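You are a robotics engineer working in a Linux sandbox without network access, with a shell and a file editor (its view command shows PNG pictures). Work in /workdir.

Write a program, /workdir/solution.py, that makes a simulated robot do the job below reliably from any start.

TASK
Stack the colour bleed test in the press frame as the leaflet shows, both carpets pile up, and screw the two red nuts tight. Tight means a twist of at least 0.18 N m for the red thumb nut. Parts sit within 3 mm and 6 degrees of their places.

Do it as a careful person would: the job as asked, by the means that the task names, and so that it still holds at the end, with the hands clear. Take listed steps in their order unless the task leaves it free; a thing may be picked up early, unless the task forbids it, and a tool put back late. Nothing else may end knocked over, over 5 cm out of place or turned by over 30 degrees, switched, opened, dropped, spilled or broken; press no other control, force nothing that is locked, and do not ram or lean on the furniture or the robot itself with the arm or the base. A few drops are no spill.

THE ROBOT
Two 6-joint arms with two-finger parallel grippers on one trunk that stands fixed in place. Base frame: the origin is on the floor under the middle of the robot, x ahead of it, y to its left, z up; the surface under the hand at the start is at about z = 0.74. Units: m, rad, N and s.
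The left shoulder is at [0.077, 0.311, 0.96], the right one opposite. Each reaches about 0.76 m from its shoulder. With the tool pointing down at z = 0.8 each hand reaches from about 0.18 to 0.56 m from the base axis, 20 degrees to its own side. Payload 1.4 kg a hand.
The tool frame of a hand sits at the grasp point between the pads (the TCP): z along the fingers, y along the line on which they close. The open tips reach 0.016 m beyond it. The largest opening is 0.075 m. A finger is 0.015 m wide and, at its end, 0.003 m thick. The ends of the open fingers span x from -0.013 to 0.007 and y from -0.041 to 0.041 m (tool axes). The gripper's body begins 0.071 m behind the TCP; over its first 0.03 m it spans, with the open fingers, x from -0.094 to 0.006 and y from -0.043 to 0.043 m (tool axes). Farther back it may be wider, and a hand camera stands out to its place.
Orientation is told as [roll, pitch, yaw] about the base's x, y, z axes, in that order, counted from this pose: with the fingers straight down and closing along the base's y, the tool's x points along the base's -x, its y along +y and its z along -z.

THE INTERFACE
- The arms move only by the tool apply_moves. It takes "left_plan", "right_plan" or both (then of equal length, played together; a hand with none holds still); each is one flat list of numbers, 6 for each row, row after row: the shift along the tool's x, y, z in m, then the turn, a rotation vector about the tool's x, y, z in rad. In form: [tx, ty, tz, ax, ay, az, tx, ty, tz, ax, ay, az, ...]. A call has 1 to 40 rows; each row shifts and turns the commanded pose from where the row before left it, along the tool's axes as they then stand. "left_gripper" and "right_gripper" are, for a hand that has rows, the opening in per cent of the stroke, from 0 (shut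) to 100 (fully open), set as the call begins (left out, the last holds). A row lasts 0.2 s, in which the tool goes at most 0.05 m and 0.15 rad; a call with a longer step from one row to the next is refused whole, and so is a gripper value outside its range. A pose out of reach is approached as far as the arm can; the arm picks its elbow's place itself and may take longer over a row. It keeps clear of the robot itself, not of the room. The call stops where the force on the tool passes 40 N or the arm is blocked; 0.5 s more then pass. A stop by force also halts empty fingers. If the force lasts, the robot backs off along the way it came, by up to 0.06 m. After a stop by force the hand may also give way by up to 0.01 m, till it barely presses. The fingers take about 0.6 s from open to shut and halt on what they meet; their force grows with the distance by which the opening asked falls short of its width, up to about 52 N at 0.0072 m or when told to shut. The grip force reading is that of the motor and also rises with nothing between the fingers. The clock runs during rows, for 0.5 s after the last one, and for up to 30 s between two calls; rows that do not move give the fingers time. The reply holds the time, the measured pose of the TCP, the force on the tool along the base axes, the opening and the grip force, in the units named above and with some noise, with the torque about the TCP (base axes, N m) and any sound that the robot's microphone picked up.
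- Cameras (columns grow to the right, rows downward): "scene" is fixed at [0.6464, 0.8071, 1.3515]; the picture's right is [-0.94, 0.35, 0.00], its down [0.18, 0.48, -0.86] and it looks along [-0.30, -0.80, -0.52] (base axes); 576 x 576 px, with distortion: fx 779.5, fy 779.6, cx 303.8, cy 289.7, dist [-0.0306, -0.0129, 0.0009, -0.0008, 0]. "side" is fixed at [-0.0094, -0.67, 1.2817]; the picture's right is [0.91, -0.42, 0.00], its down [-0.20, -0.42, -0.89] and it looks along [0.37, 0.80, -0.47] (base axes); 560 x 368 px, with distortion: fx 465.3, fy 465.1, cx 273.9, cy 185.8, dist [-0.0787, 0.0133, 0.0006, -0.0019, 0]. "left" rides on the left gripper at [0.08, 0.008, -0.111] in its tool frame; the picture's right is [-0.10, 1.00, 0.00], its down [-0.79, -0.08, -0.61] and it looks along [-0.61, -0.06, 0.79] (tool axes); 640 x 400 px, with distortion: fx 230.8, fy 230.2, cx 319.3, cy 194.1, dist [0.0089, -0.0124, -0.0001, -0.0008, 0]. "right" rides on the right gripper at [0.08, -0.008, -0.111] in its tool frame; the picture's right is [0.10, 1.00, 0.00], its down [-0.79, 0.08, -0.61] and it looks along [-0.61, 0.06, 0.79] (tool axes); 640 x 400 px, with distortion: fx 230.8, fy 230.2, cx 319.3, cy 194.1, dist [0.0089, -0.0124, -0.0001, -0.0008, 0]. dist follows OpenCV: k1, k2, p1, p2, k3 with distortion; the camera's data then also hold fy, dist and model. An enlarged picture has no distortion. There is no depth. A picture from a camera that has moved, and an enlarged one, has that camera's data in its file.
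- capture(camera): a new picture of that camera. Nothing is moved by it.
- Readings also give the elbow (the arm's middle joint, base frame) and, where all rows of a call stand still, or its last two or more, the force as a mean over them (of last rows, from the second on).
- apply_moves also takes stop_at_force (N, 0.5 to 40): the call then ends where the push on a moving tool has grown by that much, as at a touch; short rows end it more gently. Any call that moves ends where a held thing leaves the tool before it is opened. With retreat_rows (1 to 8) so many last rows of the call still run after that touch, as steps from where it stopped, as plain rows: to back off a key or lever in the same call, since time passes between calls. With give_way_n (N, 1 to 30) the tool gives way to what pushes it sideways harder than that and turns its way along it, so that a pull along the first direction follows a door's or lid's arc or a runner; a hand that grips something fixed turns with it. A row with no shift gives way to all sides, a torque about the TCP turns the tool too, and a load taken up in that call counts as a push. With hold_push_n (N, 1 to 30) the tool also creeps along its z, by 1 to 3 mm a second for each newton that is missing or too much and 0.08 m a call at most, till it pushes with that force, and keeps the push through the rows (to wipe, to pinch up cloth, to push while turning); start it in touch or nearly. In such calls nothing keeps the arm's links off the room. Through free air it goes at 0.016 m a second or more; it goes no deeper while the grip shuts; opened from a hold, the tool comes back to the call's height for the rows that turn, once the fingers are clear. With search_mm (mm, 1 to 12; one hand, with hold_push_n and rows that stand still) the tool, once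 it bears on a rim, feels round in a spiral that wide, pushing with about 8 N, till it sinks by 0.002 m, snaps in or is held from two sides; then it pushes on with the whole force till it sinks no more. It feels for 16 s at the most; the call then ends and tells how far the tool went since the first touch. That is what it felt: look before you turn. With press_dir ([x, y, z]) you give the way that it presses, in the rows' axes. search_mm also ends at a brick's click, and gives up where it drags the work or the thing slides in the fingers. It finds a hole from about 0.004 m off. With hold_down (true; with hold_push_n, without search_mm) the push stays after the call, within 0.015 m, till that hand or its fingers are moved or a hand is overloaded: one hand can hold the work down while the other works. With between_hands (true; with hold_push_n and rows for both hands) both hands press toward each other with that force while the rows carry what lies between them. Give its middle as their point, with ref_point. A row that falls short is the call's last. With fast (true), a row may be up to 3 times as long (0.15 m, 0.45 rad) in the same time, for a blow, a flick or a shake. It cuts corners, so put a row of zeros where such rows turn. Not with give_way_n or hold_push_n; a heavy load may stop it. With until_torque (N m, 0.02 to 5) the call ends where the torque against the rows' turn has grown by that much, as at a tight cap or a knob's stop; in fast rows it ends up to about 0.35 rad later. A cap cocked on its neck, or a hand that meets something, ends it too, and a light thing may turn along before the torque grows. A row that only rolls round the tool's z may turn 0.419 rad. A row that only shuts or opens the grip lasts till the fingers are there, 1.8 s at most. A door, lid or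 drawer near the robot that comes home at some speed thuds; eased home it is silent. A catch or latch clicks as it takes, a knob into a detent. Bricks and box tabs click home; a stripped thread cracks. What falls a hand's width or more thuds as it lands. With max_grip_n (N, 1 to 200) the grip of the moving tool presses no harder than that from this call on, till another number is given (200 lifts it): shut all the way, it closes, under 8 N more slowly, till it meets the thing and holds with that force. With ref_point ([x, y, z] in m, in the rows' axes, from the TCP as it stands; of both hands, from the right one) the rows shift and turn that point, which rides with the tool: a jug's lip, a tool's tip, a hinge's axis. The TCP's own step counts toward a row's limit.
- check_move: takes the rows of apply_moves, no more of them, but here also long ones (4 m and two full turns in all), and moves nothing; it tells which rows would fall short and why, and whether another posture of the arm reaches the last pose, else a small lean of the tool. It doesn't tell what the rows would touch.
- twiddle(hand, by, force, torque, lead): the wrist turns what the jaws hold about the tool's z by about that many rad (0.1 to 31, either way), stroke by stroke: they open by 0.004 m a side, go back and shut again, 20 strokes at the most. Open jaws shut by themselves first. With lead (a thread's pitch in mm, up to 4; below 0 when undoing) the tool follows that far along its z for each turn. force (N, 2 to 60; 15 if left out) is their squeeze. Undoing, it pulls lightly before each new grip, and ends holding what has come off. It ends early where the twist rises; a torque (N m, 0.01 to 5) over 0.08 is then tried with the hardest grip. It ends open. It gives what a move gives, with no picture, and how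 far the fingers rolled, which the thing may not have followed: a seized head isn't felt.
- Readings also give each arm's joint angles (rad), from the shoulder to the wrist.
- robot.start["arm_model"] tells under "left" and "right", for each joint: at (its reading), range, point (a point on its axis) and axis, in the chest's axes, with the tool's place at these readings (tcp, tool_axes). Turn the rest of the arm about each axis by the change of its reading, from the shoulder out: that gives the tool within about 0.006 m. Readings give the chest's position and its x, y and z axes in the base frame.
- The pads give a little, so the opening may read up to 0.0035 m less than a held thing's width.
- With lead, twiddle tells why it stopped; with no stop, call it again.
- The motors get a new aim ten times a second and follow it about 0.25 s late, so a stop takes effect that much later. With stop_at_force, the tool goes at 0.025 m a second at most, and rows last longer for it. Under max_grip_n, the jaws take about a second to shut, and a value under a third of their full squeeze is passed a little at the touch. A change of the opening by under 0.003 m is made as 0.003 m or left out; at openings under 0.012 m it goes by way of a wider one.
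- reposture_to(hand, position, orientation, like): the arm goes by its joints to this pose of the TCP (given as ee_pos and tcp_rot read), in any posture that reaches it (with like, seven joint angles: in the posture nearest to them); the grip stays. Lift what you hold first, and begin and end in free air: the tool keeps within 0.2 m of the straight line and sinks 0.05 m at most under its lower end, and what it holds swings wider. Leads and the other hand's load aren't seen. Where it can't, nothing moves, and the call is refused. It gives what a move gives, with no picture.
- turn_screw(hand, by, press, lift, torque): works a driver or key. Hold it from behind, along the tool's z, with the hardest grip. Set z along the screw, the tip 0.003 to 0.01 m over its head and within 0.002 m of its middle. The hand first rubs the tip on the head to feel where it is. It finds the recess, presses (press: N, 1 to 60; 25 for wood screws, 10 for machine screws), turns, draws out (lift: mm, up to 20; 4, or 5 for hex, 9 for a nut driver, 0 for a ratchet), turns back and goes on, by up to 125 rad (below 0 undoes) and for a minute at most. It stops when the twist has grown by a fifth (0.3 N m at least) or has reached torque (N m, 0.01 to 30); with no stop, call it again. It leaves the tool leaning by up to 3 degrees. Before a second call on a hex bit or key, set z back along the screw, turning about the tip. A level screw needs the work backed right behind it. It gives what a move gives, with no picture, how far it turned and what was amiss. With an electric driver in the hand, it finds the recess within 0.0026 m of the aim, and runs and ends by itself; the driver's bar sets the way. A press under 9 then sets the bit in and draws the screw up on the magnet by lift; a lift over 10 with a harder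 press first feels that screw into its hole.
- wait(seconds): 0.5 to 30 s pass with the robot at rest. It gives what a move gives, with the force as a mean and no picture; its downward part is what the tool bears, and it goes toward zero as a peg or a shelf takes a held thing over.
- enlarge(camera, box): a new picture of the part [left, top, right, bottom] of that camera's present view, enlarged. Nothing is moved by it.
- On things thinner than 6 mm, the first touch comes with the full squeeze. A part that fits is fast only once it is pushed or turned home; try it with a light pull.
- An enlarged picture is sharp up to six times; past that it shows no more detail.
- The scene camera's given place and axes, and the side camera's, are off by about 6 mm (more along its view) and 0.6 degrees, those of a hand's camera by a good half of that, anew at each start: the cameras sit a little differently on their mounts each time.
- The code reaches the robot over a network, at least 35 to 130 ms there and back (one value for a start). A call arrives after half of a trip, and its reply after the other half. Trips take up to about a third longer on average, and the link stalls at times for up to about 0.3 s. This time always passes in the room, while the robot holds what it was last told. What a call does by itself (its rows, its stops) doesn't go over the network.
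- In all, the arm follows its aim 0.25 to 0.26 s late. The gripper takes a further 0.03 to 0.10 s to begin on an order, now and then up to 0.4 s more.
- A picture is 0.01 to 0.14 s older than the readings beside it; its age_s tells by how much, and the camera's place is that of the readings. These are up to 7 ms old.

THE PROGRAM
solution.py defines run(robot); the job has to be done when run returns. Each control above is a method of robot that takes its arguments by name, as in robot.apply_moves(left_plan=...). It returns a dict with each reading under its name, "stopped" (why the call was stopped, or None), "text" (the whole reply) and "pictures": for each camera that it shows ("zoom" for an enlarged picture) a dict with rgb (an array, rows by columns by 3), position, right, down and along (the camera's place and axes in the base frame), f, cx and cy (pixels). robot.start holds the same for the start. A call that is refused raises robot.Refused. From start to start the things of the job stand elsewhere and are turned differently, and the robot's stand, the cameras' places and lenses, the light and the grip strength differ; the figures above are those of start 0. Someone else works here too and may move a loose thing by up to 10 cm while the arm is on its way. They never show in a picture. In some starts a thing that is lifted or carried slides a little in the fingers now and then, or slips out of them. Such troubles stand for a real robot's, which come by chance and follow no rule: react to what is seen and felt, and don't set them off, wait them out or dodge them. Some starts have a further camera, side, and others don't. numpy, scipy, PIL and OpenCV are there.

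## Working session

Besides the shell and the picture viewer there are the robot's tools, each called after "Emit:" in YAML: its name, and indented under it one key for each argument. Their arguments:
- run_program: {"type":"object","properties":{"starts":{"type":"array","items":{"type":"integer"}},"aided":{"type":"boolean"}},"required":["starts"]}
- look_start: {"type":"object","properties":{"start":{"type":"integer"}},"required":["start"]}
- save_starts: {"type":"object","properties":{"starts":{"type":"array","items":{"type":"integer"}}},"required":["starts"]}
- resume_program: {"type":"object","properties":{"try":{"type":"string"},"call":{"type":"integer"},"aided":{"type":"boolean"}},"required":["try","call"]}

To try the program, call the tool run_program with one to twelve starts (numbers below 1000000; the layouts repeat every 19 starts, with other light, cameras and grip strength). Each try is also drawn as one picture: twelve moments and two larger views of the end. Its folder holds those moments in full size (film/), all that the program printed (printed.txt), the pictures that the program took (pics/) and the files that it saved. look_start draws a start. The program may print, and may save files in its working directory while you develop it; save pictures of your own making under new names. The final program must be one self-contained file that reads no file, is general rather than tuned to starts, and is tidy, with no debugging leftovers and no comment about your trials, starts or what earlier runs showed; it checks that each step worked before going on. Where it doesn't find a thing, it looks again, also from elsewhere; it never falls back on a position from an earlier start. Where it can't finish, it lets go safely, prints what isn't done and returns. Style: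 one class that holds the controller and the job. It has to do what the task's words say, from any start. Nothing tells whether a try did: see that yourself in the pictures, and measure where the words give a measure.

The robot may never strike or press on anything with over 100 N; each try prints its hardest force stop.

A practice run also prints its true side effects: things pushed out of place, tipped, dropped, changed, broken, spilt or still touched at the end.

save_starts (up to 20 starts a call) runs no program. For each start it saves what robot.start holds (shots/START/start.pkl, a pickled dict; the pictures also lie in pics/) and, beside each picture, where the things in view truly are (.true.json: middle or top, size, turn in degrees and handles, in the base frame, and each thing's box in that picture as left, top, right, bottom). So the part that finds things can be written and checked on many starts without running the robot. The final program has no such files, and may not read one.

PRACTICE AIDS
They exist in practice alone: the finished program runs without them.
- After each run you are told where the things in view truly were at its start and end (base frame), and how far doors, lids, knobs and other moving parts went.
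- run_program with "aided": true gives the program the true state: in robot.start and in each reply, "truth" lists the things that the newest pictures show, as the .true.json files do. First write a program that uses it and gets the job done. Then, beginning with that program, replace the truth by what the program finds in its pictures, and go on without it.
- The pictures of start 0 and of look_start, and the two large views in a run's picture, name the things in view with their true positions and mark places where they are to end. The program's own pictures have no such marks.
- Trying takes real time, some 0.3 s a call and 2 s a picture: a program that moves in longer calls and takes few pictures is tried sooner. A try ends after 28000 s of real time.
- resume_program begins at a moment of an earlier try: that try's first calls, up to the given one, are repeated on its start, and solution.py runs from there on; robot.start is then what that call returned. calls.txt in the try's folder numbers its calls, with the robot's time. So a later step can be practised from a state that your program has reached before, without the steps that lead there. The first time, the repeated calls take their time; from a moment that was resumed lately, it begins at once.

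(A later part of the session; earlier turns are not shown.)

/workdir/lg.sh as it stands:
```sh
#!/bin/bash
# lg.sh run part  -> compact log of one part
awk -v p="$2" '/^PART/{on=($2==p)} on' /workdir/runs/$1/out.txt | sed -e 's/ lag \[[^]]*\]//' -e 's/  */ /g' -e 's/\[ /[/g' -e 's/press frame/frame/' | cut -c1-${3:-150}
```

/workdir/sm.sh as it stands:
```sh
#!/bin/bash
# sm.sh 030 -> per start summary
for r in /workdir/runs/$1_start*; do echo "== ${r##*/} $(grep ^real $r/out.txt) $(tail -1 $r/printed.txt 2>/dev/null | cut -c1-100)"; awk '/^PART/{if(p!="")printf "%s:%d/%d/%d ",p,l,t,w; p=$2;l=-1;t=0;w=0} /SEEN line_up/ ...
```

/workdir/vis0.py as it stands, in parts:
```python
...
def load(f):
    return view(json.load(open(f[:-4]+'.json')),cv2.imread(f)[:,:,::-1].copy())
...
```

Emit:
run_program:
  starts: [2015,2016,2019,2021,2026,2029,2018,2022,2025,2027,2031,2032]
  aided: true

```text
start 2015: the program ran to its end; ended at 1342 s after 703 calls; force stops 0; side effects: none; picture: runs/032_start2015/film.png
truly, at the start (base frame, m): red carpet specimen middle [0.426, 0.209, 0.757], turned -83.0 degrees; white felt pad middle [0.501, 0.216, 0.755], turned -82.0 degrees; amber divider plate middle [0.578, -0.184, 0.755], turned -89.0 degrees; blue carpet specimen middle [0.503, -0.188, 0.757], turned -85.0 degrees; white felt pad middle [0.576, 0.223, 0.755], turned -87.0 degrees; pressure bar middle [0.31, 0.036, 0.754], turned -77.0 degrees; press load middle [0.557, -0.33, 0.771], turned -49.0 degrees; red thumb nut middle [0.333, -0.285, 0.75], turned -125.0 degrees; red thumb nut middle [0.38, -0.185, 0.75], turned -163.0 degrees; specimen rest middle [0.54, -0.186, 0.746], turned -87.0 degrees; press frame middle [0.485, -0.025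, 0.783], turned -90.0 degrees; specimen rest middle [0.501, 0.216, 0.746], turned -85.0 degrees; blue tube plug middle [0.326, 0.403, 0.747], turned 1.0 degrees; blue tube plug middle [0.406, 0.403, 0.747], turned 1.0 degrees
truly, at the end (base frame, m): red carpet specimen middle [0.485, -0.026, 0.76], turned -90.0 degrees; white felt pad middle [0.485, -0.026, 0.768], turned -90.0 degrees; amber divider plate middle [0.485, -0.025, 0.773], turned -90.0 degrees; blue carpet specimen middle [0.486, -0.025, 0.781], turned -90.0 degrees; white felt pad middle [0.485, -0.025, 0.789], turned -90.0 degrees; pressure bar middle [0.486, -0.025, 0.805], turned -91.0 degrees; press load middle [0.486, -0.026, 0.832], turned -48.0 degrees; red thumb nut middle [0.485, -0.097, 0.811], turned -146.0 degrees; red thumb nut middle [0.485, 0.047, 0.811], turned -153.0 degrees; blue tube plug middle [0.326, 0.403, 0.747], turned 1.0 degrees; blue tube plug middle [0.406, 0.403, 0.747], turned 1.0 degrees; green tube plug middle [0.286, 0.583, 0.747], turned 1.0 degrees; green tube plug middle [0.366, 0.583, 0.747], turned 1.0 degrees; yellow tube plug middle [0.446, 0.583, 0.747], turned 1.0 degrees; specimen rest middle [0.5, 0.216, 0.746], turned -85.0 degrees; red carpet strip middle [0.175, -0.762, 0.788], turned -180.0 degrees
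The test is stacked and both thumb nuts are tight.

start 2016: the program ran to its end; ended at 1365 s after 723 calls; force stops 0; side effects: none; picture: runs/032_start2016/film.png
truly, at the start (base frame, m): red carpet specimen middle [0.46, 0.141, 0.757], turned -93.0 degrees; white felt pad middle [0.534, 0.134, 0.755], turned -92.0 degrees; amber divider plate middle [0.556, -0.298, 0.755], turned -70.0 degrees; blue carpet specimen middle [0.487, -0.326, 0.757], turned -66.0 degrees; white felt pad middle [0.609, 0.128, 0.755], turned -97.0 degrees; pressure bar middle [0.331, -0.094, 0.754], turned -65.0 degrees; press load middle [0.587, -0.043, 0.771], turned 83.0 degrees; red thumb nut middle [0.364, -0.301, 0.75], turned 0.0 degrees; red thumb nut middle [0.402, -0.225, 0.75], turned 11.0 degrees; blue tube plug middle [0.326, 0.353, 0.747], turned 1.0 degrees; green tube plug middle [0.286, 0.533, 0.747], turned 1.0 degrees; green tube plug middle [0.366, 0.533, 0.747], turned 1.0 degrees; blue tube plug middle [0.406, 0.353, 0.747], turned 1.0 degrees; yellow tube plug middle [0.446, 0.533, 0.747], turned 1.0 degrees; press frame middle [0.485, -0.075, 0.783], turned -90.0 degrees; specimen rest middle [0.521, -0.312, 0.746], turned -68.0 degrees
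truly, at the end (base frame, m): red carpet specimen middle [0.484, -0.075, 0.76], turned -90.0 degrees; white felt pad middle [0.486, -0.076, 0.789], turned -90.0 degrees; amber divider plate middle [0.486, -0.075, 0.773], turned -90.0 degrees; blue carpet specimen middle [0.485, -0.076, 0.781], turned 90.0 degrees; white felt pad middle [0.485, -0.075, 0.768], turned -89.0 degrees; pressure bar middle [0.486, -0.075, 0.805], turned -90.0 degrees; press load middle [0.486, -0.076, 0.832], turned 82.0 degrees; red thumb nut middle [0.485, -0.147, 0.811], turned -7.0 degrees; red thumb nut middle [0.485, -0.003, 0.811], turned 13.0 degrees; blue tube plug middle [0.326, 0.353, 0.747], turned 1.0 degrees; green tube plug middle [0.286, 0.533, 0.747], turned 1.0 degrees; blue tube plug middle [0.406, 0.353, 0.747], turned 1.0 degrees; green tube plug middle [0.366, 0.533, 0.747], turned 1.0 degrees; yellow tube plug middle [0.446, 0.533, 0.747], turned 1.0 degrees; specimen rest middle [0.521, -0.312, 0.746], turned -68.0 degrees
The test is stacked and both thumb nuts are tight.

start 2019: the program ran to its end; ended at 1430 s after 766 calls; force stops 0; side effects: none; picture: runs/032_start2019/film.png
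truly, at the start (base frame, m): red carpet specimen middle [0.236, 0.162, 0.757], turned -96.0 degrees; white felt pad middle [0.31, 0.152, 0.755], turned -95.0 degrees; amber divider plate middle [0.481, -0.234, 0.755], turned -85.0 degrees; blue carpet specimen middle [0.406, -0.243, 0.757], turned -81.0 degrees; white felt pad middle [0.384, 0.141, 0.755], turned -100.0 degrees; pressure bar middle [0.236, -0.072, 0.754], turned -127.0 degrees; press load middle [0.3, -0.294, 0.771], turned 138.0 degrees; red thumb nut middle [0.482, 0.014, 0.75], turned -19.0 degrees; red thumb nut middle [0.319, -0.216, 0.75], turned 109.0 degrees; specimen rest middle [0.31, 0.152, 0.746], turned -98.0 degrees; press frame middle [0.385, -0.025, 0.783], turned -90.0 degrees; specimen rest middle [0.443, -0.239, 0.746], turned -83.0 degrees; leaflet middle [0.635, -0.043, 0.873], turned -89.0 degrees; blue tube plug middle [0.306, 0.403, 0.747], turned 1.0 degrees; blue tube plug middle [0.226, 0.403, 0.747], turned 1.0 degrees
truly, at the end (base frame, m): red carpet specimen middle [0.384, -0.024, 0.76], turned -90.0 degrees; white felt pad middle [0.384, -0.025, 0.768], turned -90.0 degrees; amber divider plate middle [0.385, -0.024, 0.773], turned -90.0 degrees; blue carpet specimen middle [0.384, -0.024, 0.781], turned -90.0 degrees; white felt pad middle [0.385, -0.025, 0.789], turned -90.0 degrees; pressure bar middle [0.385, -0.025, 0.805], turned -90.0 degrees; press load middle [0.384, -0.025, 0.832], turned 142.0 degrees; red thumb nut middle [0.385, 0.047, 0.811], turned -45.0 degrees; red thumb nut middle [0.385, -0.097, 0.811], turned 102.0 degrees; blue tube plug middle [0.226, 0.403, 0.747], turned 1.0 degrees; blue tube plug middle [0.306, 0.403, 0.747], turned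 1.0 degrees; green tube plug middle [0.266, 0.583, 0.747], turned 1.0 degrees; green tube plug middle [0.186, 0.583, 0.747], turned 1.0 degrees; yellow tube plug middle [0.346, 0.583, 0.747], turned 1.0 degrees; specimen rest middle [0.309, 0.152, 0.746], turned -98.0 degrees; specimen rest middle [0.443, -0.239, 0.746], turned -83.0 degrees
Mishap: the white felt is not seen in the fingers.
Mishap: the right hand was stopped on its way.
Mishap: the white felt is not where it was.
Mishap: the right hand was stopped on its way.
Mishap: the thumb nut is not where it was.
The test is stacked and both thumb nuts are tight.

start 2021: the program ran to its end; ended at 1345 s after 714 calls; force stops 0; side effects: none; picture: runs/032_start2021/film.png
truly, at the start (base frame, m): red carpet specimen middle [0.413, 0.223, 0.757], turned -78.0 degrees; white felt pad middle [0.487, 0.236, 0.755], turned -77.0 degrees; amber divider plate middle [0.594, -0.172, 0.755], turned -58.0 degrees; blue carpet specimen middle [0.532, -0.215, 0.757], turned -54.0 degrees; white felt pad middle [0.561, 0.249, 0.755], turned -82.0 degrees; pressure bar middle [0.315, 0.053, 0.754], turned -68.0 degrees; press load middle [0.314, -0.168, 0.771], turned 146.0 degrees; red thumb nut middle [0.418, -0.111, 0.75], turned 9.0 degrees; red thumb nut middle [0.4, -0.225, 0.75], turned 8.0 degrees; specimen rest middle [0.487, 0.236, 0.746], turned -80.0 degrees; specimen rest middle [0.563, -0.193, 0.746], turned -56.0 degrees; press frame middle [0.485, 0.025, 0.783], turned -90.0 degrees; blue tube plug middle [0.326, 0.453, 0.747], turned 1.0 degrees; blue tube plug middle [0.406, 0.453, 0.747], turned 1.0 degrees
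truly, at the end (base frame, m): red carpet specimen middle [0.485, 0.025, 0.76], turned -90.0 degrees; white felt pad middle [0.485, 0.025, 0.768], turned -90.0 degrees; amber divider plate middle [0.485, 0.026, 0.774], turned 90.0 degrees; blue carpet specimen middle [0.485, 0.026, 0.782], turned 90.0 degrees; white felt pad middle [0.485, 0.024, 0.79], turned -90.0 degrees; pressure bar middle [0.485, 0.024, 0.807], turned -91.0 degrees; press load middle [0.486, 0.025, 0.834], turned 125.0 degrees; red thumb nut middle [0.485, 0.097, 0.812], turned -74.0 degrees; red thumb nut middle [0.485, -0.047, 0.813], turned -27.0 degrees; blue tube plug middle [0.326, 0.453, 0.747], turned 1.0 degrees; blue tube plug middle [0.406, 0.453, 0.747], turned 1.0 degrees; green tube plug middle [0.286, 0.633, 0.747], turned 1.0 degrees; green tube plug middle [0.366, 0.633, 0.747], turned 1.0 degrees; specimen rest middle [0.487, 0.236, 0.746], turned -80.0 degrees; red carpet strip middle [0.175, -0.712, 0.788], turned -180.0 degrees; yellow tube plug middle [0.446, 0.633, 0.747], turned 1.0 degrees
Mishap: the pressure bar slipped out of the fingers.
The test is stacked and both thumb nuts are tight.

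start 2026: the program ran to its end; ended at 1448 s after 731 calls; force stops 0; side effects: none; picture: runs/032_start2026/film.png
truly, at the start (base frame, m): red carpet specimen middle [0.233, 0.156, 0.757], turned -53.0 degrees; white felt pad middle [0.294, 0.199, 0.755], turned -52.0 degrees; amber divider plate middle [0.454, -0.215, 0.755], turned -82.0 degrees; blue carpet specimen middle [0.38, -0.229, 0.757], turned -78.0 degrees; white felt pad middle [0.356, 0.242, 0.755], turned -57.0 degrees; pressure bar middle [0.202, -0.009, 0.754], turned 74.0 degrees; press load middle [0.298, -0.171, 0.771], turned -167.0 degrees; red thumb nut middle [0.301, -0.092, 0.75], turned 73.0 degrees; red thumb nut middle [0.199, -0.273, 0.75], turned 115.0 degrees; specimen rest middle [0.294, 0.199, 0.746], turned -55.0 degrees; press frame middle [0.385, -0.025, 0.783], turned -90.0 degrees; specimen rest middle [0.417, -0.222, 0.746], turned -80.0 degrees; leaflet middle [0.605, -0.02, 0.873], turned -90.0 degrees; blue tube plug middle [0.306, 0.403, 0.747], turned 1.0 degrees; blue tube plug middle [0.226, 0.403, 0.747], turned 1.0 degrees
truly, at the end (base frame, m): red carpet specimen middle [0.386, -0.025, 0.76], turned -90.0 degrees; white felt pad middle [0.386, -0.026, 0.789], turned -90.0 degrees; amber divider plate middle [0.385, -0.026, 0.773], turned -90.0 degrees; blue carpet specimen middle [0.385, -0.025, 0.781], turned -90.0 degrees; white felt pad middle [0.385, -0.025, 0.768], turned -90.0 degrees; pressure bar middle [0.386, -0.026, 0.805], turned 90.0 degrees; press load middle [0.386, -0.025, 0.832], turned -167.0 degrees; red thumb nut middle [0.385, 0.047, 0.811], turned 82.0 degrees; red thumb nut middle [0.385, -0.097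, 0.811], turned 34.0 degrees; blue tube plug middle [0.226, 0.403, 0.747], turned 1.0 degrees; blue tube plug middle [0.306, 0.403, 0.747], turned 1.0 degrees; green tube plug middle [0.266, 0.583, 0.747], turned 1.0 degrees; specimen rest middle [0.294, 0.199, 0.746], turned -55.0 degrees; green tube plug middle [0.186, 0.583, 0.747], turned 1.0 degrees; yellow tube plug middle [0.346, 0.583, 0.747], turned 1.0 degrees; specimen rest middle [0.417, -0.222, 0.746], turned -80.0 degrees
Mishap: the left hand was stopped on its way.
Mishap: the left hand was stopped on its way.
The test is stacked and both thumb nuts are tight.

start 2029: the program ran to its end; ended at 1445 s after 778 calls; force stops 0; side effects: none; picture: runs/032_start2029/film.png
truly, at the start (base frame, m): red carpet specimen middle [0.429, 0.179, 0.757], turned -87.0 degrees; white felt pad middle [0.504, 0.18, 0.755], turned -86.0 degrees; amber divider plate middle [0.492, -0.239, 0.755], turned -98.0 degrees; blue carpet specimen middle [0.417, -0.231, 0.757], turned -94.0 degrees; white felt pad middle [0.579, 0.18, 0.755], turned -91.0 degrees; pressure bar middle [0.345, 0.091, 0.754], turned -83.0 degrees; press load middle [0.6, -0.32, 0.771], turned 111.0 degrees; red thumb nut middle [0.364, -0.051, 0.75], turned -73.0 degrees; red thumb nut middle [0.43, -0.01, 0.75], turned -85.0 degrees; blue tube plug middle [0.376, 0.403, 0.747], turned 1.0 degrees; green tube plug middle [0.336, 0.583, 0.747], turned 1.0 degrees; blue tube plug middle [0.456, 0.403, 0.747], turned 1.0 degrees; green tube plug middle [0.416, 0.583, 0.747], turned 1.0 degrees; red carpet strip middle [0.225, -0.762, 0.788], turned -180.0 degrees; yellow tube plug middle [0.496, 0.583, 0.747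], turned 1.0 degrees; cream carpet strip middle [0.135, -0.762, 0.788], turned -180.0 degrees
truly, at the end (base frame, m): red carpet specimen middle [0.536, -0.024, 0.76], turned -90.0 degrees; white felt pad middle [0.534, -0.026, 0.768], turned -90.0 degrees; amber divider plate middle [0.535, -0.025, 0.773], turned -91.0 degrees; blue carpet specimen middle [0.535, -0.026, 0.781], turned -90.0 degrees; white felt pad middle [0.536, -0.026, 0.789], turned -90.0 degrees; pressure bar middle [0.535, -0.024, 0.805], turned -90.0 degrees; press load middle [0.535, -0.024, 0.832], turned 110.0 degrees; red thumb nut middle [0.535, -0.097, 0.811], turned -115.0 degrees; red thumb nut middle [0.535, 0.047, 0.811], turned -70.0 degrees; blue tube plug middle [0.376, 0.403, 0.747], turned 1.0 degrees; green tube plug middle [0.336, 0.583, 0.747], turned 1.0 degrees; blue tube plug middle [0.456, 0.403, 0.747], turned 1.0 degrees; green tube plug middle [0.416, 0.583, 0.747], turned 1.0 degrees; specimen rest middle [0.454, -0.235, 0.746], turned -96.0 degrees; yellow tube plug middle [0.496, 0.583, 0.747], turned 1.0 degrees; red carpet strip middle [0.225, -0.762, 0.788], turned -180.0 degrees
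Mishap: the pressure bar is not where it was.
The test is stacked and both thumb nuts are tight.

start 2018: the program ran to its end; ended at 1265 s after 671 calls; force stops 0; side effects: none; picture: runs/032_start2018/film.png
truly, at the start (base frame, m): red carpet specimen middle [0.304, 0.267, 0.757], turned -110.0 degrees; white felt pad middle [0.373, 0.24, 0.755], turned -109.0 degrees; amber divider plate middle [0.443, -0.21, 0.755], turned -79.0 degrees; blue carpet specimen middle [0.369, -0.227, 0.757], turned -75.0 degrees; white felt pad middle [0.443, 0.212, 0.755], turned -114.0 degrees; pressure bar middle [0.212, 0.079, 0.754], turned -82.0 degrees; press load middle [0.271, -0.159, 0.771], turned -114.0 degrees; red thumb nut middle [0.3, -0.051, 0.75], turned 67.0 degrees; red thumb nut middle [0.467, -0.017, 0.75], turned -129.0 degrees; specimen rest middle [0.373, 0.24, 0.746], turned -112.0 degrees; press frame middle [0.385, 0.025, 0.783], turned -90.0 degrees; specimen rest middle [0.406, -0.219, 0.746], turned -77.0 degrees; leaflet middle [0.626, 0.006, 0.873], turned -93.0 degrees; blue tube plug middle [0.306, 0.453, 0.747], turned 1.0 degrees; blue tube plug middle [0.226, 0.453, 0.747], turned 1.0 degrees
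truly, at the end (base frame, m): red carpet specimen middle [0.384, 0.024, 0.76], turned -90.0 degrees; white felt pad middle [0.385, 0.024, 0.789], turned -90.0 degrees; amber divider plate middle [0.385, 0.026, 0.773], turned -90.0 degrees; blue carpet specimen middle [0.384, 0.026, 0.781], turned -90.0 degrees; white felt pad middle [0.384, 0.024, 0.768], turned -90.0 degrees; pressure bar middle [0.385, 0.025, 0.805], turned -91.0 degrees; press load middle [0.385, 0.024, 0.832], turned -113.0 degrees; red thumb nut middle [0.385, -0.047, 0.811], turned 80.0 degrees; red thumb nut middle [0.385, 0.097, 0.811], turned -176.0 degrees; blue tube plug middle [0.226, 0.453, 0.747], turned 1.0 degrees; blue tube plug middle [0.306, 0.453, 0.747], turned 1.0 degrees; specimen rest middle [0.373, 0.24, 0.746], turned -112.0 degrees; green tube plug middle [0.266, 0.633, 0.747], turned 1.0 degrees; specimen rest middle [0.406, -0.219, 0.746], turned -77.0 degrees; green tube plug middle [0.186, 0.633, 0.747], turned 1.0 degrees; yellow tube plug middle [0.346, 0.633, 0.747], turned 1.0 degrees
The test is stacked and both thumb nuts are tight.

start 2022: the program ran to its end; ended at 1284 s after 702 calls; force stops 0; side effects: none; picture: runs/032_start2022/film.png
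truly, at the start (base frame, m): red carpet specimen middle [0.401, 0.226, 0.757], turned -100.0 degrees; white felt pad middle [0.475, 0.211, 0.755], turned -99.0 degrees; amber divider plate middle [0.416, -0.197, 0.755], turned -117.0 degrees; blue carpet specimen middle [0.348, -0.166, 0.757], turned -113.0 degrees; white felt pad middle [0.548, 0.195, 0.755], turned -104.0 degrees; pressure bar middle [0.313, 0.096, 0.754], turned 97.0 degrees; press load middle [0.583, 0.082, 0.771], turned -107.0 degrees; red thumb nut middle [0.514, -0.11, 0.75], turned -126.0 degrees; red thumb nut middle [0.608, -0.056, 0.75], turned 27.0 degrees; specimen rest middle [0.382, -0.182, 0.746], turned -115.0 degrees; press frame middle [0.485, 0.025, 0.783], turned -90.0 degrees; specimen rest middle [0.475, 0.211, 0.746], turned -102.0 degrees; blue tube plug middle [0.326, 0.453, 0.747], turned 1.0 degrees; blue tube plug middle [0.406, 0.453, 0.747], turned 1.0 degrees
truly, at the end (base frame, m): red carpet specimen middle [0.484, 0.025, 0.76], turned -90.0 degrees; white felt pad middle [0.485, 0.024, 0.768], turned -90.0 degrees; amber divider plate middle [0.484, 0.024, 0.773], turned -90.0 degrees; blue carpet specimen middle [0.485, 0.024, 0.781], turned -90.0 degrees; white felt pad middle [0.485, 0.026, 0.789], turned -90.0 degrees; pressure bar middle [0.485, 0.026, 0.805], turned 90.0 degrees; press load middle [0.486, 0.026, 0.832], turned -106.0 degrees; red thumb nut middle [0.485, -0.047, 0.811], turned -147.0 degrees; red thumb nut middle [0.485, 0.097, 0.811], turned 52.0 degrees; blue tube plug middle [0.326, 0.453, 0.747], turned 1.0 degrees; blue tube plug middle [0.406, 0.453, 0.747], turned 1.0 degrees; green tube plug middle [0.286, 0.633, 0.747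], turned 1.0 degrees; specimen rest middle [0.382, -0.182, 0.746], turned -115.0 degrees; green tube plug middle [0.366, 0.633, 0.747], turned 1.0 degrees; red carpet strip middle [0.175, -0.712, 0.788], turned -180.0 degrees; specimen rest middle [0.472, 0.211, 0.746], turned -102.0 degrees
The test is stacked and both thumb nuts are tight.

start 2025: the program ran to its end; ended at 1324 s after 691 calls; force stops 0; side effects: none; picture: runs/032_start2025/film.png
truly, at the start (base frame, m): red carpet specimen middle [0.338, 0.222, 0.757], turned -55.0 degrees; white felt pad middle [0.401, 0.263, 0.755], turned -54.0 degrees; amber divider plate middle [0.506, -0.215, 0.755], turned -110.0 degrees; blue carpet specimen middle [0.435, -0.192, 0.757], turned -106.0 degrees; white felt pad middle [0.464, 0.303, 0.755], turned -59.0 degrees; pressure bar middle [0.247, 0.066, 0.754], turned -95.0 degrees; press load middle [0.547, -0.04, 0.771], turned 110.0 degrees; red thumb nut middle [0.275, -0.215, 0.75], turned -91.0 degrees; red thumb nut middle [0.326, -0.064, 0.75], turned 97.0 degrees; specimen rest middle [0.401, 0.263, 0.746], turned -57.0 degrees; press frame middle [0.435, 0.025, 0.783], turned -90.0 degrees; red carpet strip middle [0.125, -0.712, 0.788], turned -180.0 degrees; specimen rest middle [0.47, -0.204, 0.746], turned -108.0 degrees; orange seal ring middle [0.27, -0.765, 0.748], turned 180.0 degrees; blue tube plug middle [0.276, 0.453, 0.747], turned 1.0 degrees; blue tube plug middle [0.356, 0.453, 0.747], turned 1.0 degrees
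truly, at the end (base frame, m): red carpet specimen middle [0.435, 0.025, 0.76], turned -91.0 degrees; white felt pad middle [0.435, 0.025, 0.768], turned -90.0 degrees; amber divider plate middle [0.436, 0.025, 0.773], turned -90.0 degrees; blue carpet specimen middle [0.436, 0.025, 0.781], turned -91.0 degrees; white felt pad middle [0.436, 0.024, 0.789], turned -90.0 degrees; pressure bar middle [0.436, 0.024, 0.805], turned -90.0 degrees; press load middle [0.437, 0.024, 0.832], turned 107.0 degrees; red thumb nut middle [0.435, -0.047, 0.811], turned -81.0 degrees; red thumb nut middle [0.436, 0.097, 0.811], turned 85.0 degrees; blue tube plug middle [0.276, 0.453, 0.747], turned 1.0 degrees; blue tube plug middle [0.356, 0.453, 0.747], turned 1.0 degrees; specimen rest middle [0.401, 0.263, 0.746], turned -57.0 degrees; green tube plug middle [0.236, 0.633, 0.747], turned 1.0 degrees; green tube plug middle [0.316, 0.633, 0.747], turned 1.0 degrees; yellow tube plug middle [0.396, 0.633, 0.747], turned 1.0 degrees; specimen rest middle [0.47, -0.204, 0.746], turned -108.0 degrees
The test is stacked and both thumb nuts are tight.

start 2027: the program ran to its end; ended at 1445 s after 789 calls; force stops 0; side effects: none; picture: runs/032_start2027/film.png
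truly, at the start (base frame, m): red carpet specimen middle [0.387, 0.182, 0.757], turned -66.0 degrees; white felt pad middle [0.457, 0.21, 0.755], turned -65.0 degrees; amber divider plate middle [0.551, -0.251, 0.755], turned -83.0 degrees; blue carpet specimen middle [0.477, -0.263, 0.757], turned -79.0 degrees; white felt pad middle [0.526, 0.239, 0.755], turned -70.0 degrees; pressure bar middle [0.288, 0.107, 0.754], turned -88.0 degrees; press load middle [0.298, -0.177, 0.771], turned 88.0 degrees; red thumb nut middle [0.617, -0.097, 0.75], turned -142.0 degrees; red thumb nut middle [0.408, -0.202, 0.75], turned -36.0 degrees; press frame middle [0.485, -0.025, 0.783], turned -90.0 degrees; specimen rest middle [0.514, -0.257, 0.746], turned -81.0 degrees; specimen rest middle [0.457, 0.21, 0.746], turned -68.0 degrees; blue tube plug middle [0.326, 0.403, 0.747], turned 1.0 degrees; blue tube plug middle [0.406, 0.403, 0.747], turned 1.0 degrees
truly, at the end (base frame, m): red carpet specimen middle [0.485, -0.026, 0.76], turned -90.0 degrees; white felt pad middle [0.486, -0.026, 0.789], turned -90.0 degrees; amber divider plate middle [0.485, -0.025, 0.773], turned -90.0 degrees; blue carpet specimen middle [0.485, -0.025, 0.781], turned -90.0 degrees; white felt pad middle [0.485, -0.026, 0.768], turned -90.0 degrees; pressure bar middle [0.485, -0.025, 0.805], turned -90.0 degrees; press load middle [0.485, -0.025, 0.832], turned 86.0 degrees; red thumb nut middle [0.485, 0.047, 0.811], turned -128.0 degrees; red thumb nut middle [0.485, -0.097, 0.811], turned -40.0 degrees; blue tube plug middle [0.326, 0.403, 0.747], turned 1.0 degrees; blue tube plug middle [0.406, 0.403, 0.747], turned 1.0 degrees; green tube plug middle [0.286, 0.583, 0.747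], turned 1.0 degrees; green tube plug middle [0.366, 0.583, 0.747], turned 1.0 degrees; specimen rest middle [0.457, 0.21, 0.746], turned -68.0 degrees; yellow tube plug middle [0.446, 0.583, 0.747], turned 1.0 degrees; specimen rest middle [0.514, -0.257, 0.746], turned -81.0 degrees
Mishap: the press load does not go down into its place.
Mishap: the press load does not go down into its place.
The test is stacked and both thumb nuts are tight.

start 2031: the program ran to its end; ended at 1299 s after 701 calls; force stops 0; side effects: none; picture: runs/032_start2031/film.png
truly, at the start (base frame, m): red carpet specimen middle [0.331, 0.213, 0.757], turned -61.0 degrees; white felt pad middle [0.398, 0.247, 0.755], turned -60.0 degrees; amber divider plate middle [0.463, -0.148, 0.755], turned -85.0 degrees; blue carpet specimen middle [0.388, -0.157, 0.757], turned -81.0 degrees; white felt pad middle [0.464, 0.282, 0.755], turned -65.0 degrees; pressure bar middle [0.273, 0.051, 0.754], turned -84.0 degrees; press load middle [0.493, 0.032, 0.771], turned 34.0 degrees; red thumb nut middle [0.313, -0.122, 0.75], turned -166.0 degrees; red thumb nut middle [0.435, -0.262, 0.75], turned -49.0 degrees; specimen rest middle [0.425, -0.153, 0.746], turned -83.0 degrees; press frame middle [0.385, 0.025, 0.783], turned -90.0 degrees; specimen rest middle [0.398, 0.247, 0.746], turned -63.0 degrees; leaflet middle [0.68, -0.021, 0.873], turned -99.0 degrees; blue tube plug middle [0.306, 0.453, 0.747], turned 1.0 degrees; blue tube plug middle [0.226, 0.453, 0.747], turned 1.0 degrees
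truly, at the end (base frame, m): red carpet specimen middle [0.384, 0.025, 0.76], turned -90.0 degrees; white felt pad middle [0.385, 0.025, 0.768], turned -90.0 degrees; amber divider plate middle [0.385, 0.025, 0.773], turned -90.0 degrees; blue carpet specimen middle [0.385, 0.025, 0.781], turned -90.0 degrees; white felt pad middle [0.386, 0.025, 0.789], turned -90.0 degrees; pressure bar middle [0.385, 0.026, 0.805], turned -90.0 degrees; press load middle [0.386, 0.025, 0.832], turned 33.0 degrees; red thumb nut middle [0.384, 0.097, 0.811], turned -161.0 degrees; red thumb nut middle [0.385, -0.047, 0.811], turned -63.0 degrees; blue tube plug middle [0.226, 0.453, 0.747], turned 1.0 degrees; blue tube plug middle [0.306, 0.453, 0.747], turned 1.0 degrees; specimen rest middle [0.398, 0.247, 0.746], turned -63.0 degrees; green tube plug middle [0.266, 0.633, 0.747], turned 1.0 degrees; green tube plug middle [0.186, 0.633, 0.747], turned 1.0 degrees; yellow tube plug middle [0.346, 0.633, 0.747], turned 1.0 degrees; specimen rest middle [0.425, -0.153, 0.746], turned -83.0 degrees
The test is stacked and both thumb nuts are tight.

start 2032: the program ran to its end; ended at 1344 s after 692 calls; force stops 0; side effects: none; picture: runs/032_start2032/film.png
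truly, at the start (base frame, m): red carpet specimen middle [0.33, 0.239, 0.757], turned -68.0 degrees; white felt pad middle [0.401, 0.264, 0.755], turned -67.0 degrees; amber divider plate middle [0.456, -0.164, 0.755], turned -73.0 degrees; blue carpet specimen middle [0.385, -0.187, 0.757], turned -69.0 degrees; white felt pad middle [0.471, 0.29, 0.755], turned -72.0 degrees; pressure bar middle [0.239, 0.038, 0.754], turned -104.0 degrees; press load middle [0.269, -0.096, 0.771], turned -177.0 degrees; red thumb nut middle [0.465, -0.06, 0.75], turned 18.0 degrees; red thumb nut middle [0.284, -0.161, 0.75], turned -154.0 degrees; specimen rest middle [0.421, -0.176, 0.746], turned -71.0 degrees; press frame middle [0.385, 0.025, 0.783], turned -90.0 degrees; specimen rest middle [0.401, 0.264, 0.746], turned -70.0 degrees; leaflet middle [0.642, 0.117, 0.873], turned -92.0 degrees; blue tube plug middle [0.306, 0.453, 0.747], turned 1.0 degrees; blue tube plug middle [0.226, 0.453, 0.747], turned 1.0 degrees
truly, at the end (base frame, m): red carpet specimen middle [0.386, 0.024, 0.76], turned -90.0 degrees; white felt pad middle [0.384, 0.025, 0.768], turned -90.0 degrees; amber divider plate middle [0.386, 0.025, 0.773], turned -90.0 degrees; blue carpet specimen middle [0.384, 0.025, 0.781], turned -90.0 degrees; white felt pad middle [0.385, 0.024, 0.789], turned -90.0 degrees; pressure bar middle [0.384, 0.025, 0.805], turned -90.0 degrees; press load middle [0.384, 0.024, 0.832], turned -177.0 degrees; red thumb nut middle [0.385, 0.097, 0.811], turned 6.0 degrees; red thumb nut middle [0.385, -0.047, 0.811], turned -165.0 degrees; blue tube plug middle [0.226, 0.453, 0.747], turned 1.0 degrees; blue tube plug middle [0.306, 0.453, 0.747], turned 1.0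 degrees; specimen rest middle [0.401, 0.264, 0.746], turned -70.0 degrees; green tube plug middle [0.266, 0.633, 0.747], turned 1.0 degrees; green tube plug middle [0.186, 0.633, 0.747], turned 1.0 degrees; yellow tube plug middle [0.346, 0.633, 0.747], turned 1.0 degrees; specimen rest middle [0.421, -0.176, 0.746], turned -71.0 degrees
The test is stacked and both thumb nuts are tight.
```

```bash
cd /workdir; ./sm.sh 032 | grep -v '^==' | grep -v '^$' | cut -c1-150; ./lg.sh 032_start2021 9 220 | grep -E "SCREW|DOWN|!!"; echo; ./lg.sh 032_start2015 9 220 | grep -E "SCREW|DOWN"
```

```text
0:3/1/0 1:2/1/0 2:4/1/0 3:4/1/0 4:2/1/0 5:2/1/5 6:3/1/0 7:3/1/0 8:1/1/0 
0:2/1/0 1:3/1/1 2:4/1/0 3:1/1/0 4:2/1/0 5:2/1/0 6:2/1/0 7:2/1/0 8:2/1/0 
0:1/1/0 1:2/1/0 2:1/1/0 3:2/1/0 4:1/1/0 5:4/1/0 6:2/1/0 7:2/1/0 8:3/1/1 
0:3/1/0 1:3/1/0 2:2/1/0 3:2/1/0 4:1/1/0 5:2/1/0 6:2/1/0 7:2/1/0 8:2/1/1 
 P4 REGROUP 317 Trouble('the white felt is not seen in the fingers')
 P4 REGROUP 324 Trouble('the right hand was stopped on its way')
 P4 REGROUP 340 Trouble('the white felt is not where it was')
 P4 TRUTH FOUND white felt true [ 44. 263. 3.] -49.0 0 mine-true [-0.1 2.2 4.5] yaw -48.9 tilt 1.0
 P4 REGROUP 365 Trouble('the right hand was stopped on its way')
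 P7 REGROUP 492 Trouble('the thumb nut is not where it was')
 P7 TRUTH FOUND thumb nut true [97. 39. 10.] -19.0 0 mine-true [-0.2 -0. -2.1] yaw -93.5 tilt 0.1
0:1/1/0 1:3/1/0 2:4/1/0 3:2/1/0 4:4/1/0 5:6/1/0 6:2/1/0 7:1/1/0 8:3/2/2 
 P5 REGROUP 357 Trouble('the pressure bar slipped out of the fingers')
 P5 TRUTH FOUND pressure bar true [-175. 30. 14.] -67.0 0 mine-true [-0.9 -0.5 -1.4] yaw -66.9 tilt 0.2
0:2/1/0 1:3/1/0 2:4/1/0 3:2/1/1 4:2/1/0 5:2/1/0 6:3/1/0 7:2/1/1 8:2/1/1 
0:2/1/0 1:2/1/0 2:3/1/0 3:2/1/0 4:3/1/0 5:3/1/0 6:1/1/0 7:3/1/0 8:5/1/0 
0:2/1/0 1:1/1/0 2:3/1/0 3:3/1/0 4:1/1/0 5:4/1/0 6:3/1/0 7:2/1/0 8:2/1/1 
 P2 REGROUP 205 Trouble('the left hand was stopped on its way')
 P2 REGROUP 213 Trouble('the left hand was stopped on its way')
0:2/1/0 1:5/1/1 2:4/1/0 3:2/1/0 4:2/1/0 5:4/1/0 6:10/3/6 7:2/1/0 8:1/1/1 
 P6 REGROUP 441 Trouble('the press load does not go down into its place')
 P6 REGROUP 474 Trouble('the press load does not go down into its place')
0:2/1/0 1:2/1/1 2:2/1/0 3:5/1/1 4:3/1/0 5:2/1/0 6:4/1/0 7:2/1/1 8:3/1/0 
 P5 REGROUP 339 Trouble('the pressure bar is not where it was')
 P5 TRUTH FOUND pressure bar true [-184. 201. 14.] -82.0 0 mine-true [ 0.1 0.2 -0.8] yaw -82.7 tilt 0.2
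0:3/1/0 1:3/1/0 2:2/1/0 3:3/1/0 4:3/1/0 5:2/1/0 6:1/1/0 7:4/1/0 8:3/1/1 
0:3/1/0 1:3/1/0 2:1/1/0 3:3/1/0 4:2/1/1 5:2/1/0 6:4/1/0 7:2/1/0 8:3/1/0 
 !! 628 apply_moves ['stopped in row 11 (left hand): the torque grew by the amount asked; the commanded pose is now the measured one']
 DOWN True [([0.486, 0.025, 0.808], -90.0, 2), ([0.485, 0.097, 0.812], 152.0, 0), ([0.485, -0.047, 0.82], 4.0, 0), ([0.485, 0.025, 0.783], -90.0, 0)]
 SCREW 633 left True 6.64 [0.11, 0.09, -0.02]
 !! 692 apply_moves ['stopped in row 9 (right hand): the torque grew by the amount asked; the commanded pose is now the measured one']
 DOWN True [([0.485, 0.024, 0.807], -91.0, 0), ([0.485, 0.097, 0.812], -74.0, 0), ([0.485, -0.047, 0.813], -27.0, 0), ([0.485, 0.025, 0.783], -90.0, 0)]
 SCREW 697 right True 6.14 [0.13, 0.15, -0.07]
 !! 708 apply_moves ['stopped in row 3 (left hand): the torque grew by the amount asked; the commanded pose is now the measured one']
 DOWN True [([0.485, 0.024, 0.807], -91.0, 0), ([0.485, 0.097, 0.812], -74.0, 0), ([0.485, -0.047, 0.813], -27.0, 0), ([0.485, 0.025, 0.783], -90.0, 0)]
 SCREW 713 left True 6.65 [0.09, 0.17, -0.09]

 SCREW 602 left False 6.71 [0.09, 0.02, 0.0]
 SCREW 671 right False 7.01 [-0.09, 0.28, 0.15]
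 DOWN True [([0.486, -0.025, 0.806], -90.0, 0), ([0.485, -0.097, 0.811], -113.0, 0), ([0.485, 0.047, 0.811], -153.0, 0), ([0.485, -0.025, 0.783], -90.0, 0)]
 SCREW 687 left True 6.97 [-0.14, -0.08, -0.07]
 DOWN True [([0.486, -0.025, 0.805], -91.0, 0), ([0.485, -0.097, 0.811], -146.0, 0), ([0.485, 0.047, 0.811], -153.0, 0), ([0.485, -0.025, 0.783], -90.0, 0)]
 SCREW 702 right True 7.11 [-0.13, 0.28, -0.11]
```

```bash
cd /workdir; for r in 2021 2015; do grep -E "TRUTH END|MISFIT" runs/032_start$r/out.txt | paste - - | sed 's/  */ /g' | cut -c1-150; done; python - <<'E'
import pickle
for r in (2021,2015):
    L=pickle.load(open(f'/workdir/runs/032_start{r}/log.pkl','rb')); last=None
    for i,(n,k,x) in enumerate(L):
        T={t['name'][:5]+str(round(t['centre'][2],2)) :(t['foot_top_z'],t['tilt']) for t in x.get('truth') or [] if abs(t['centre'][0]-.485)<.004 and t['centre'][2]<.81 and 'frame' not in t['name'] and 'nut' not in t['name']}
        if T and i>150 and len(T)>3 and T!=last and i%3==0: print(r,i,list(T.values())); last=T
E
```

```text
 MISFIT 0.9 0.2 0.1	 TRUTH END red carpet true [ 1. -1. 20.] -90.0 0 mine-true [-0.1 1. 0.2] yaw -90.0 tilt 0.2
 MISFIT 0.9 0.2 0.2	 TRUTH END white felt true [ 1. -1. 28.] -90.0 0 mine-true [-0.6 0.2 0.2] yaw -89.9 tilt 0.2
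 MISFIT 0.6 0.3 0.2	 TRUTH END amber plate true [ 0. 1. 34.] 90.0 0 mine-true [-0.3 -0.7 0.3] yaw -90.2 tilt 0.3
 MISFIT 0.6 0.3 0.1	 TRUTH END blue carpet true [ 0. 1. 42.] 90.0 0 mine-true [-0.4 -1.1 0.3] yaw -89.8 tilt 0.1
 MISFIT 0.9 0.3 0.0	 TRUTH END white felt true [ 1. -1. 50.] -90.0 0 mine-true [-0.5 0.4 -0.2] yaw -90.1 tilt 0.0
 MISFIT 1.0 0.6 0.4	 TRUTH END pressure bar true [ 1. -1. 66.] -90.0 0 mine-true [-0.4 0.5 0.6] yaw -90.2 tilt 0.3
 MISFIT 1.1 -0.4 0.3	 TRUTH END press load true [ 0. -1. 93.] 145.0 0 mine-true [ 0.1 0.2 -0.4] yaw -90.0 tilt 0.6
 MISFIT 0.7 -0.3 0.1	 TRUTH END thumb nut true [ 0. 72. 80.] 16.0 0 mine-true [-0.8 -0. -0.3] yaw -90.0 tilt 0.3
 MISFIT 0.9 0.3 0.1	 TRUTH END thumb nut true [ 0. -72. 80.] 4.0 0 mine-true [-1. 0.1 0.3] yaw -90.0 tilt 0.5
 MISFIT 0.9 0.1 0.5	 TRUTH END red carpet true [-1. -1. 20.] -90.0 0 mine-true [0.5 1.6 0.1] yaw -89.9 tilt 0.6
 MISFIT 0.7 0.3 0.1	 TRUTH END white felt true [ 0. -1. 28.] -90.0 0 mine-true [0.1 0.4 0.3] yaw -89.8 tilt 0.1
 MISFIT 0.7 0.3 0.2	 TRUTH END amber plate true [ 0. 1. 34.] -90.0 0 mine-true [-0.3 -0.3 0.3] yaw -90.0 tilt 0.2
 MISFIT 0.9 0.2 0.6	 TRUTH END blue carpet true [ 0. 1. 42.] -90.0 0 mine-true [ 0.3 -0.1 0.2] yaw -90.0 tilt 0.6
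 MISFIT 1.0 0.3 0.1	 TRUTH END white felt true [ 0. 1. 50.] -90.0 0 mine-true [-0.4 -0.1 -0.2] yaw -90.1 tilt 0.2
 MISFIT 1.0 0.1 1.5	 TRUTH END pressure bar true [-1. 0. 66.] -90.0 0 mine-true [0.2 0.3 0.1] yaw -89.8 tilt 1.0
 MISFIT 0.2 -0.1 0.1	 TRUTH END press load true [ 0. 0. 93.] -48.0 0 mine-true [-0. 0.2 -0.1] yaw -89.9 tilt 0.1
 MISFIT 0.2 0.2 0.2	 TRUTH END thumb nut true [ 0. 72. 80.] -164.0 0 mine-true [0.1 0.2 0.2] yaw -90.0 tilt 0.7
 MISFIT 0.2 -0.0 0.1	 TRUTH END thumb nut true [ 0. -72. 80.] -126.0 0 mine-true [-0.2 -0.1 -0. ] yaw -90.0 tilt 0.2
2021 207 [([0.755, 0.765], 0), ([0.765, 0.771], 0), ([0.8, 0.806], 0), ([0.74, 0.752], 0)]
2021 210 [([0.755, 0.765], 0), ([0.765, 0.771], 0), ([0.799, 0.806], 0), ([0.74, 0.752], 0)]
2021 213 [([0.755, 0.765], 0), ([0.765, 0.771], 0), ([0.793, 0.799], 0), ([0.74, 0.752], 0)]
2021 219 [([0.755, 0.765], 0), ([0.765, 0.771], 0), ([0.795, 0.801], 0), ([0.74, 0.752], 0)]
2021 222 [([0.755, 0.765], 0), ([0.765, 0.771], 0), ([0.794, 0.801], 1), ([0.74, 0.752], 0)]
2021 228 [([0.755, 0.765], 0), ([0.765, 0.771], 0), ([0.778, 0.785], 1), ([0.74, 0.752], 0)]
2021 231 [([0.755, 0.765], 0), ([0.765, 0.771], 0), ([0.773, 0.78], 1), ([0.74, 0.752], 0)]
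2021 237 [([0.755, 0.765], 0), ([0.765, 0.771], 0), ([0.771, 0.777], 0), ([0.74, 0.752], 0)]
2021 267 [([0.755, 0.765], 0), ([0.765, 0.771], 0), ([0.771, 0.777], 0), ([0.793, 0.803], 0), ([0.74, 0.752], 0)]
2021 270 [([0.755, 0.765], 0), ([0.765, 0.771], 0), ([0.771, 0.777], 0), ([0.792, 0.803], 0), ([0.74, 0.752], 0)]
2021 273 [([0.755, 0.765], 0), ([0.765, 0.771], 0), ([0.77, 0.777], 0), ([0.78, 0.79], 0), ([0.74, 0.752], 0)]
2021 276 [([0.755, 0.765], 0), ([0.765, 0.771], 0), ([0.771, 0.777], 0), ([0.78, 0.79], 0), ([0.74, 0.752], 0)]
2021 279 [([0.755, 0.765], 0), ([0.765, 0.771], 0), ([0.771, 0.777], 0), ([0.781, 0.791], 0), ([0.74, 0.752], 0)]
2021 282 [([0.755, 0.765], 0), ([0.765, 0.771], 0), ([0.771, 0.777], 0), ([0.777, 0.787], 0), ([0.74, 0.752], 0)]
2021 312 [([0.755, 0.765], 0), ([0.765, 0.771], 0), ([0.771, 0.777], 0), ([0.777, 0.787], 0), ([0.792, 0.798], 0), ([0.74, 0.752], 0)]
2021 315 [([0.755, 0.765], 0), ([0.765, 0.771], 0), ([0.771, 0.777], 0), ([0.777, 0.787], 0), ([0.795, 0.802], 0), ([0.74, 0.752], 0)]
2021 318 [([0.755, 0.765], 0), ([0.765, 0.771], 0), ([0.771, 0.777], 0), ([0.777, 0.787], 0), ([0.795, 0.801], 0), ([0.74, 0.752], 0)]
2021 321 [([0.755, 0.765], 0), ([0.765, 0.771], 0), ([0.771, 0.777], 0), ([0.777, 0.787], 0), ([0.792, 0.798], 0), ([0.74, 0.752], 0)]
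2021 336 [([0.755, 0.765], 0), ([0.765, 0.771], 0), ([0.771, 0.777], 0), ([0.777, 0.787], 0), ([0.787, 0.793], 0), ([0.74, 0.752], 0)]
2021 423 [([0.755, 0.765], 0), ([0.765, 0.771], 0), ([0.771, 0.777], 0), ([0.776, 0.787], 0), ([0.786, 0.793], 0), ([0.792, 0.821], 0), ([0.74, 0.752], 0)]
2021 429 [([0.755, 0.765], 0), ([0.765, 0.771], 0), ([0.771, 0.777], 0), ([0.777, 0.787], 0), ([0.786, 0.792], 0), ([0.792, 0.82], 0), ([0.74, 0.752], 0)]
2021 438 [([0.755, 0.765], 0), ([0.765, 0.771], 0), ([0.771, 0.777], 0), ([0.777, 0.787], 0), ([0.786, 0.792], 0), ([0.792, 0.82], 0)]
2021 441 [([0.755, 0.765], 0), ([0.765, 0.771], 0), ([0.771, 0.777], 0), ([0.777, 0.787], 0), ([0.786, 0.792], 0), ([0.792, 0.82], 0), ([0.74, 0.752], 0)]
2021 609 [([0.755, 0.765], 0), ([0.765, 0.771], 0), ([0.771, 0.777], 0), ([0.777, 0.787], 0), ([0.787, 0.793], 0), ([0.793, 0.821], 0), ([0.74, 0.752], 0)]
2021 624 [([0.755, 0.765], 0), ([0.765, 0.772], 1), ([0.771, 0.778], 1), ([0.777, 0.788], 1), ([0.787, 0.795], 1), ([0.791, 0.824], 2), ([0.74, 0.752], 0)]
2021 627 [([0.755, 0.765], 0), ([0.765, 0.771], 0), ([0.771, 0.777], 0), ([0.777, 0.787], 0), ([0.787, 0.794], 1), ([0.791, 0.828], 3), ([0.74, 0.752], 0)]
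2021 630 [([0.755, 0.765], 0), ([0.765, 0.771], 0), ([0.771, 0.777], 0), ([0.777, 0.787], 0), ([0.787, 0.795], 2), ([0.791, 0.826], 2), ([0.74, 0.752], 0)]
2021 642 [([0.755, 0.765], 0), ([0.765, 0.771], 0), ([0.771, 0.777], 0), ([0.777, 0.787], 0), ([0.787, 0.793], 0), ([0.791, 0.825], 2), ([0.74, 0.752], 0)]
2021 645 [([0.755, 0.765], 0), ([0.765, 0.771], 0), ([0.771, 0.777], 0), ([0.777, 0.787], 0), ([0.787, 0.794], 1), ([0.792, 0.824], 1), ([0.74, 0.752], 0)]
2021 648 [([0.755, 0.765], 0), ([0.765, 0.771], 0), ([0.771, 0.777], 0), ([0.777, 0.787], 0), ([0.787, 0.793], 0), ([0.792, 0.823], 1), ([0.74, 0.752], 0)]
2021 660 [([0.755, 0.765], 0), ([0.765, 0.771], 0), ([0.771, 0.777], 0), ([0.777, 0.787], 0), ([0.786, 0.793], 0), ([0.792, 0.821], 0), ([0.74, 0.752], 0)]
2021 663 [([0.755, 0.765], 0), ([0.765, 0.771], 0), ([0.771, 0.777], 0), ([0.777, 0.787], 0), ([0.787, 0.793], 0), ([0.792, 0.821], 0), ([0.74, 0.752], 0)]
2021 687 [([0.755, 0.765], 0), ([0.765, 0.771], 0), ([0.771, 0.777], 0), ([0.777, 0.787], 0), ([0.787, 0.793], 0), ([0.793, 0.821], 0), ([0.74, 0.752], 0)]
2021 690 [([0.755, 0.765], 0), ([0.765, 0.771], 0), ([0.771, 0.777], 0), ([0.777, 0.787], 0), ([0.787, 0.793], 0), ([0.792, 0.821], 0), ([0.74, 0.752], 0)]
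2015 270 [([0.755, 0.765], 0), ([0.765, 0.771], 0), ([0.771, 0.777], 0), ([0.791, 0.802], 1)]
2015 276 [([0.755, 0.765], 0), ([0.765, 0.771], 0), ([0.771, 0.777], 0), ([0.792, 0.803], 1)]
2015 282 [([0.755, 0.765], 0), ([0.765, 0.771], 0), ([0.771, 0.777], 0), ([0.793, 0.803], 0)]
2015 288 [([0.755, 0.765], 0), ([0.765, 0.771], 0), ([0.771, 0.777], 0), ([0.783, 0.793], 0)]
2015 291 [([0.755, 0.765], 0), ([0.765, 0.771], 0), ([0.771, 0.777], 0), ([0.78, 0.791], 0)]
2015 297 [([0.755, 0.765], 0), ([0.765, 0.771], 0), ([0.771, 0.777], 0), ([0.777, 0.787], 0)]
2015 321 [([0.755, 0.765], 0), ([0.765, 0.771], 0), ([0.771, 0.777], 0), ([0.777, 0.787], 0), ([0.793, 0.8], 1)]
2015 327 [([0.755, 0.765], 0), ([0.765, 0.771], 0), ([0.771, 0.777], 0), ([0.777, 0.787], 0), ([0.794, 0.8], 0)]
2015 333 [([0.755, 0.765], 0), ([0.765, 0.771], 0), ([0.771, 0.777], 0), ([0.777, 0.787], 0), ([0.793, 0.799], 0)]
2015 339 [([0.755, 0.765], 0), ([0.765, 0.771], 0), ([0.771, 0.777], 0), ([0.777, 0.787], 0), ([0.787, 0.793], 0)]
2015 390 [([0.755, 0.765], 0), ([0.765, 0.771], 0), ([0.771, 0.777], 0), ([0.777, 0.787], 0), ([0.787, 0.793], 0), ([0.793, 0.823], 2)]
2015 393 [([0.755, 0.765], 0), ([0.765, 0.771], 0), ([0.771, 0.777], 0), ([0.777, 0.787], 0), ([0.786, 0.792], 0), ([0.792, 0.82], 0)]
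2015 558 [([0.755, 0.765], 0), ([0.765, 0.771], 0), ([0.77, 0.777], 0), ([0.776, 0.786], 0), ([0.786, 0.792], 0), ([0.791, 0.82], 0)]
2015 561 [([0.755, 0.765], 0), ([0.765, 0.771], 0), ([0.771, 0.777], 0), ([0.777, 0.787], 0), ([0.786, 0.792], 0), ([0.792, 0.82], 0)]
2015 594 [([0.755, 0.765], 0), ([0.765, 0.771], 0), ([0.771, 0.777], 0), ([0.776, 0.787], 0), ([0.786, 0.792], 0), ([0.792, 0.82], 0)]
2015 597 [([0.755, 0.765], 0), ([0.765, 0.771], 0), ([0.771, 0.777], 0), ([0.776, 0.786], 0), ([0.786, 0.792], 0), ([0.792, 0.82], 0)]
2015 663 [([0.755, 0.765], 0), ([0.765, 0.771], 0), ([0.77, 0.776], 0), ([0.776, 0.786], 0), ([0.786, 0.792], 0), ([0.792, 0.82], 0)]
2015 669 [([0.755, 0.765], 0), ([0.765, 0.771], 0), ([0.77, 0.776], 0), ([0.776, 0.786], 0), ([0.786, 0.792], 0), ([0.791, 0.82], 0)]
2015 681 [([0.755, 0.765], 0), ([0.765, 0.771], 0), ([0.77, 0.776], 0), ([0.776, 0.786], 0), ([0.786, 0.792], 0), ([0.792, 0.82], 0)]
2015 696 [([0.755, 0.765], 0), ([0.765, 0.771], 0), ([0.77, 0.776], 0), ([0.776, 0.786], 0), ([0.786, 0.792], 0), ([0.791, 0.82], 0)]
```

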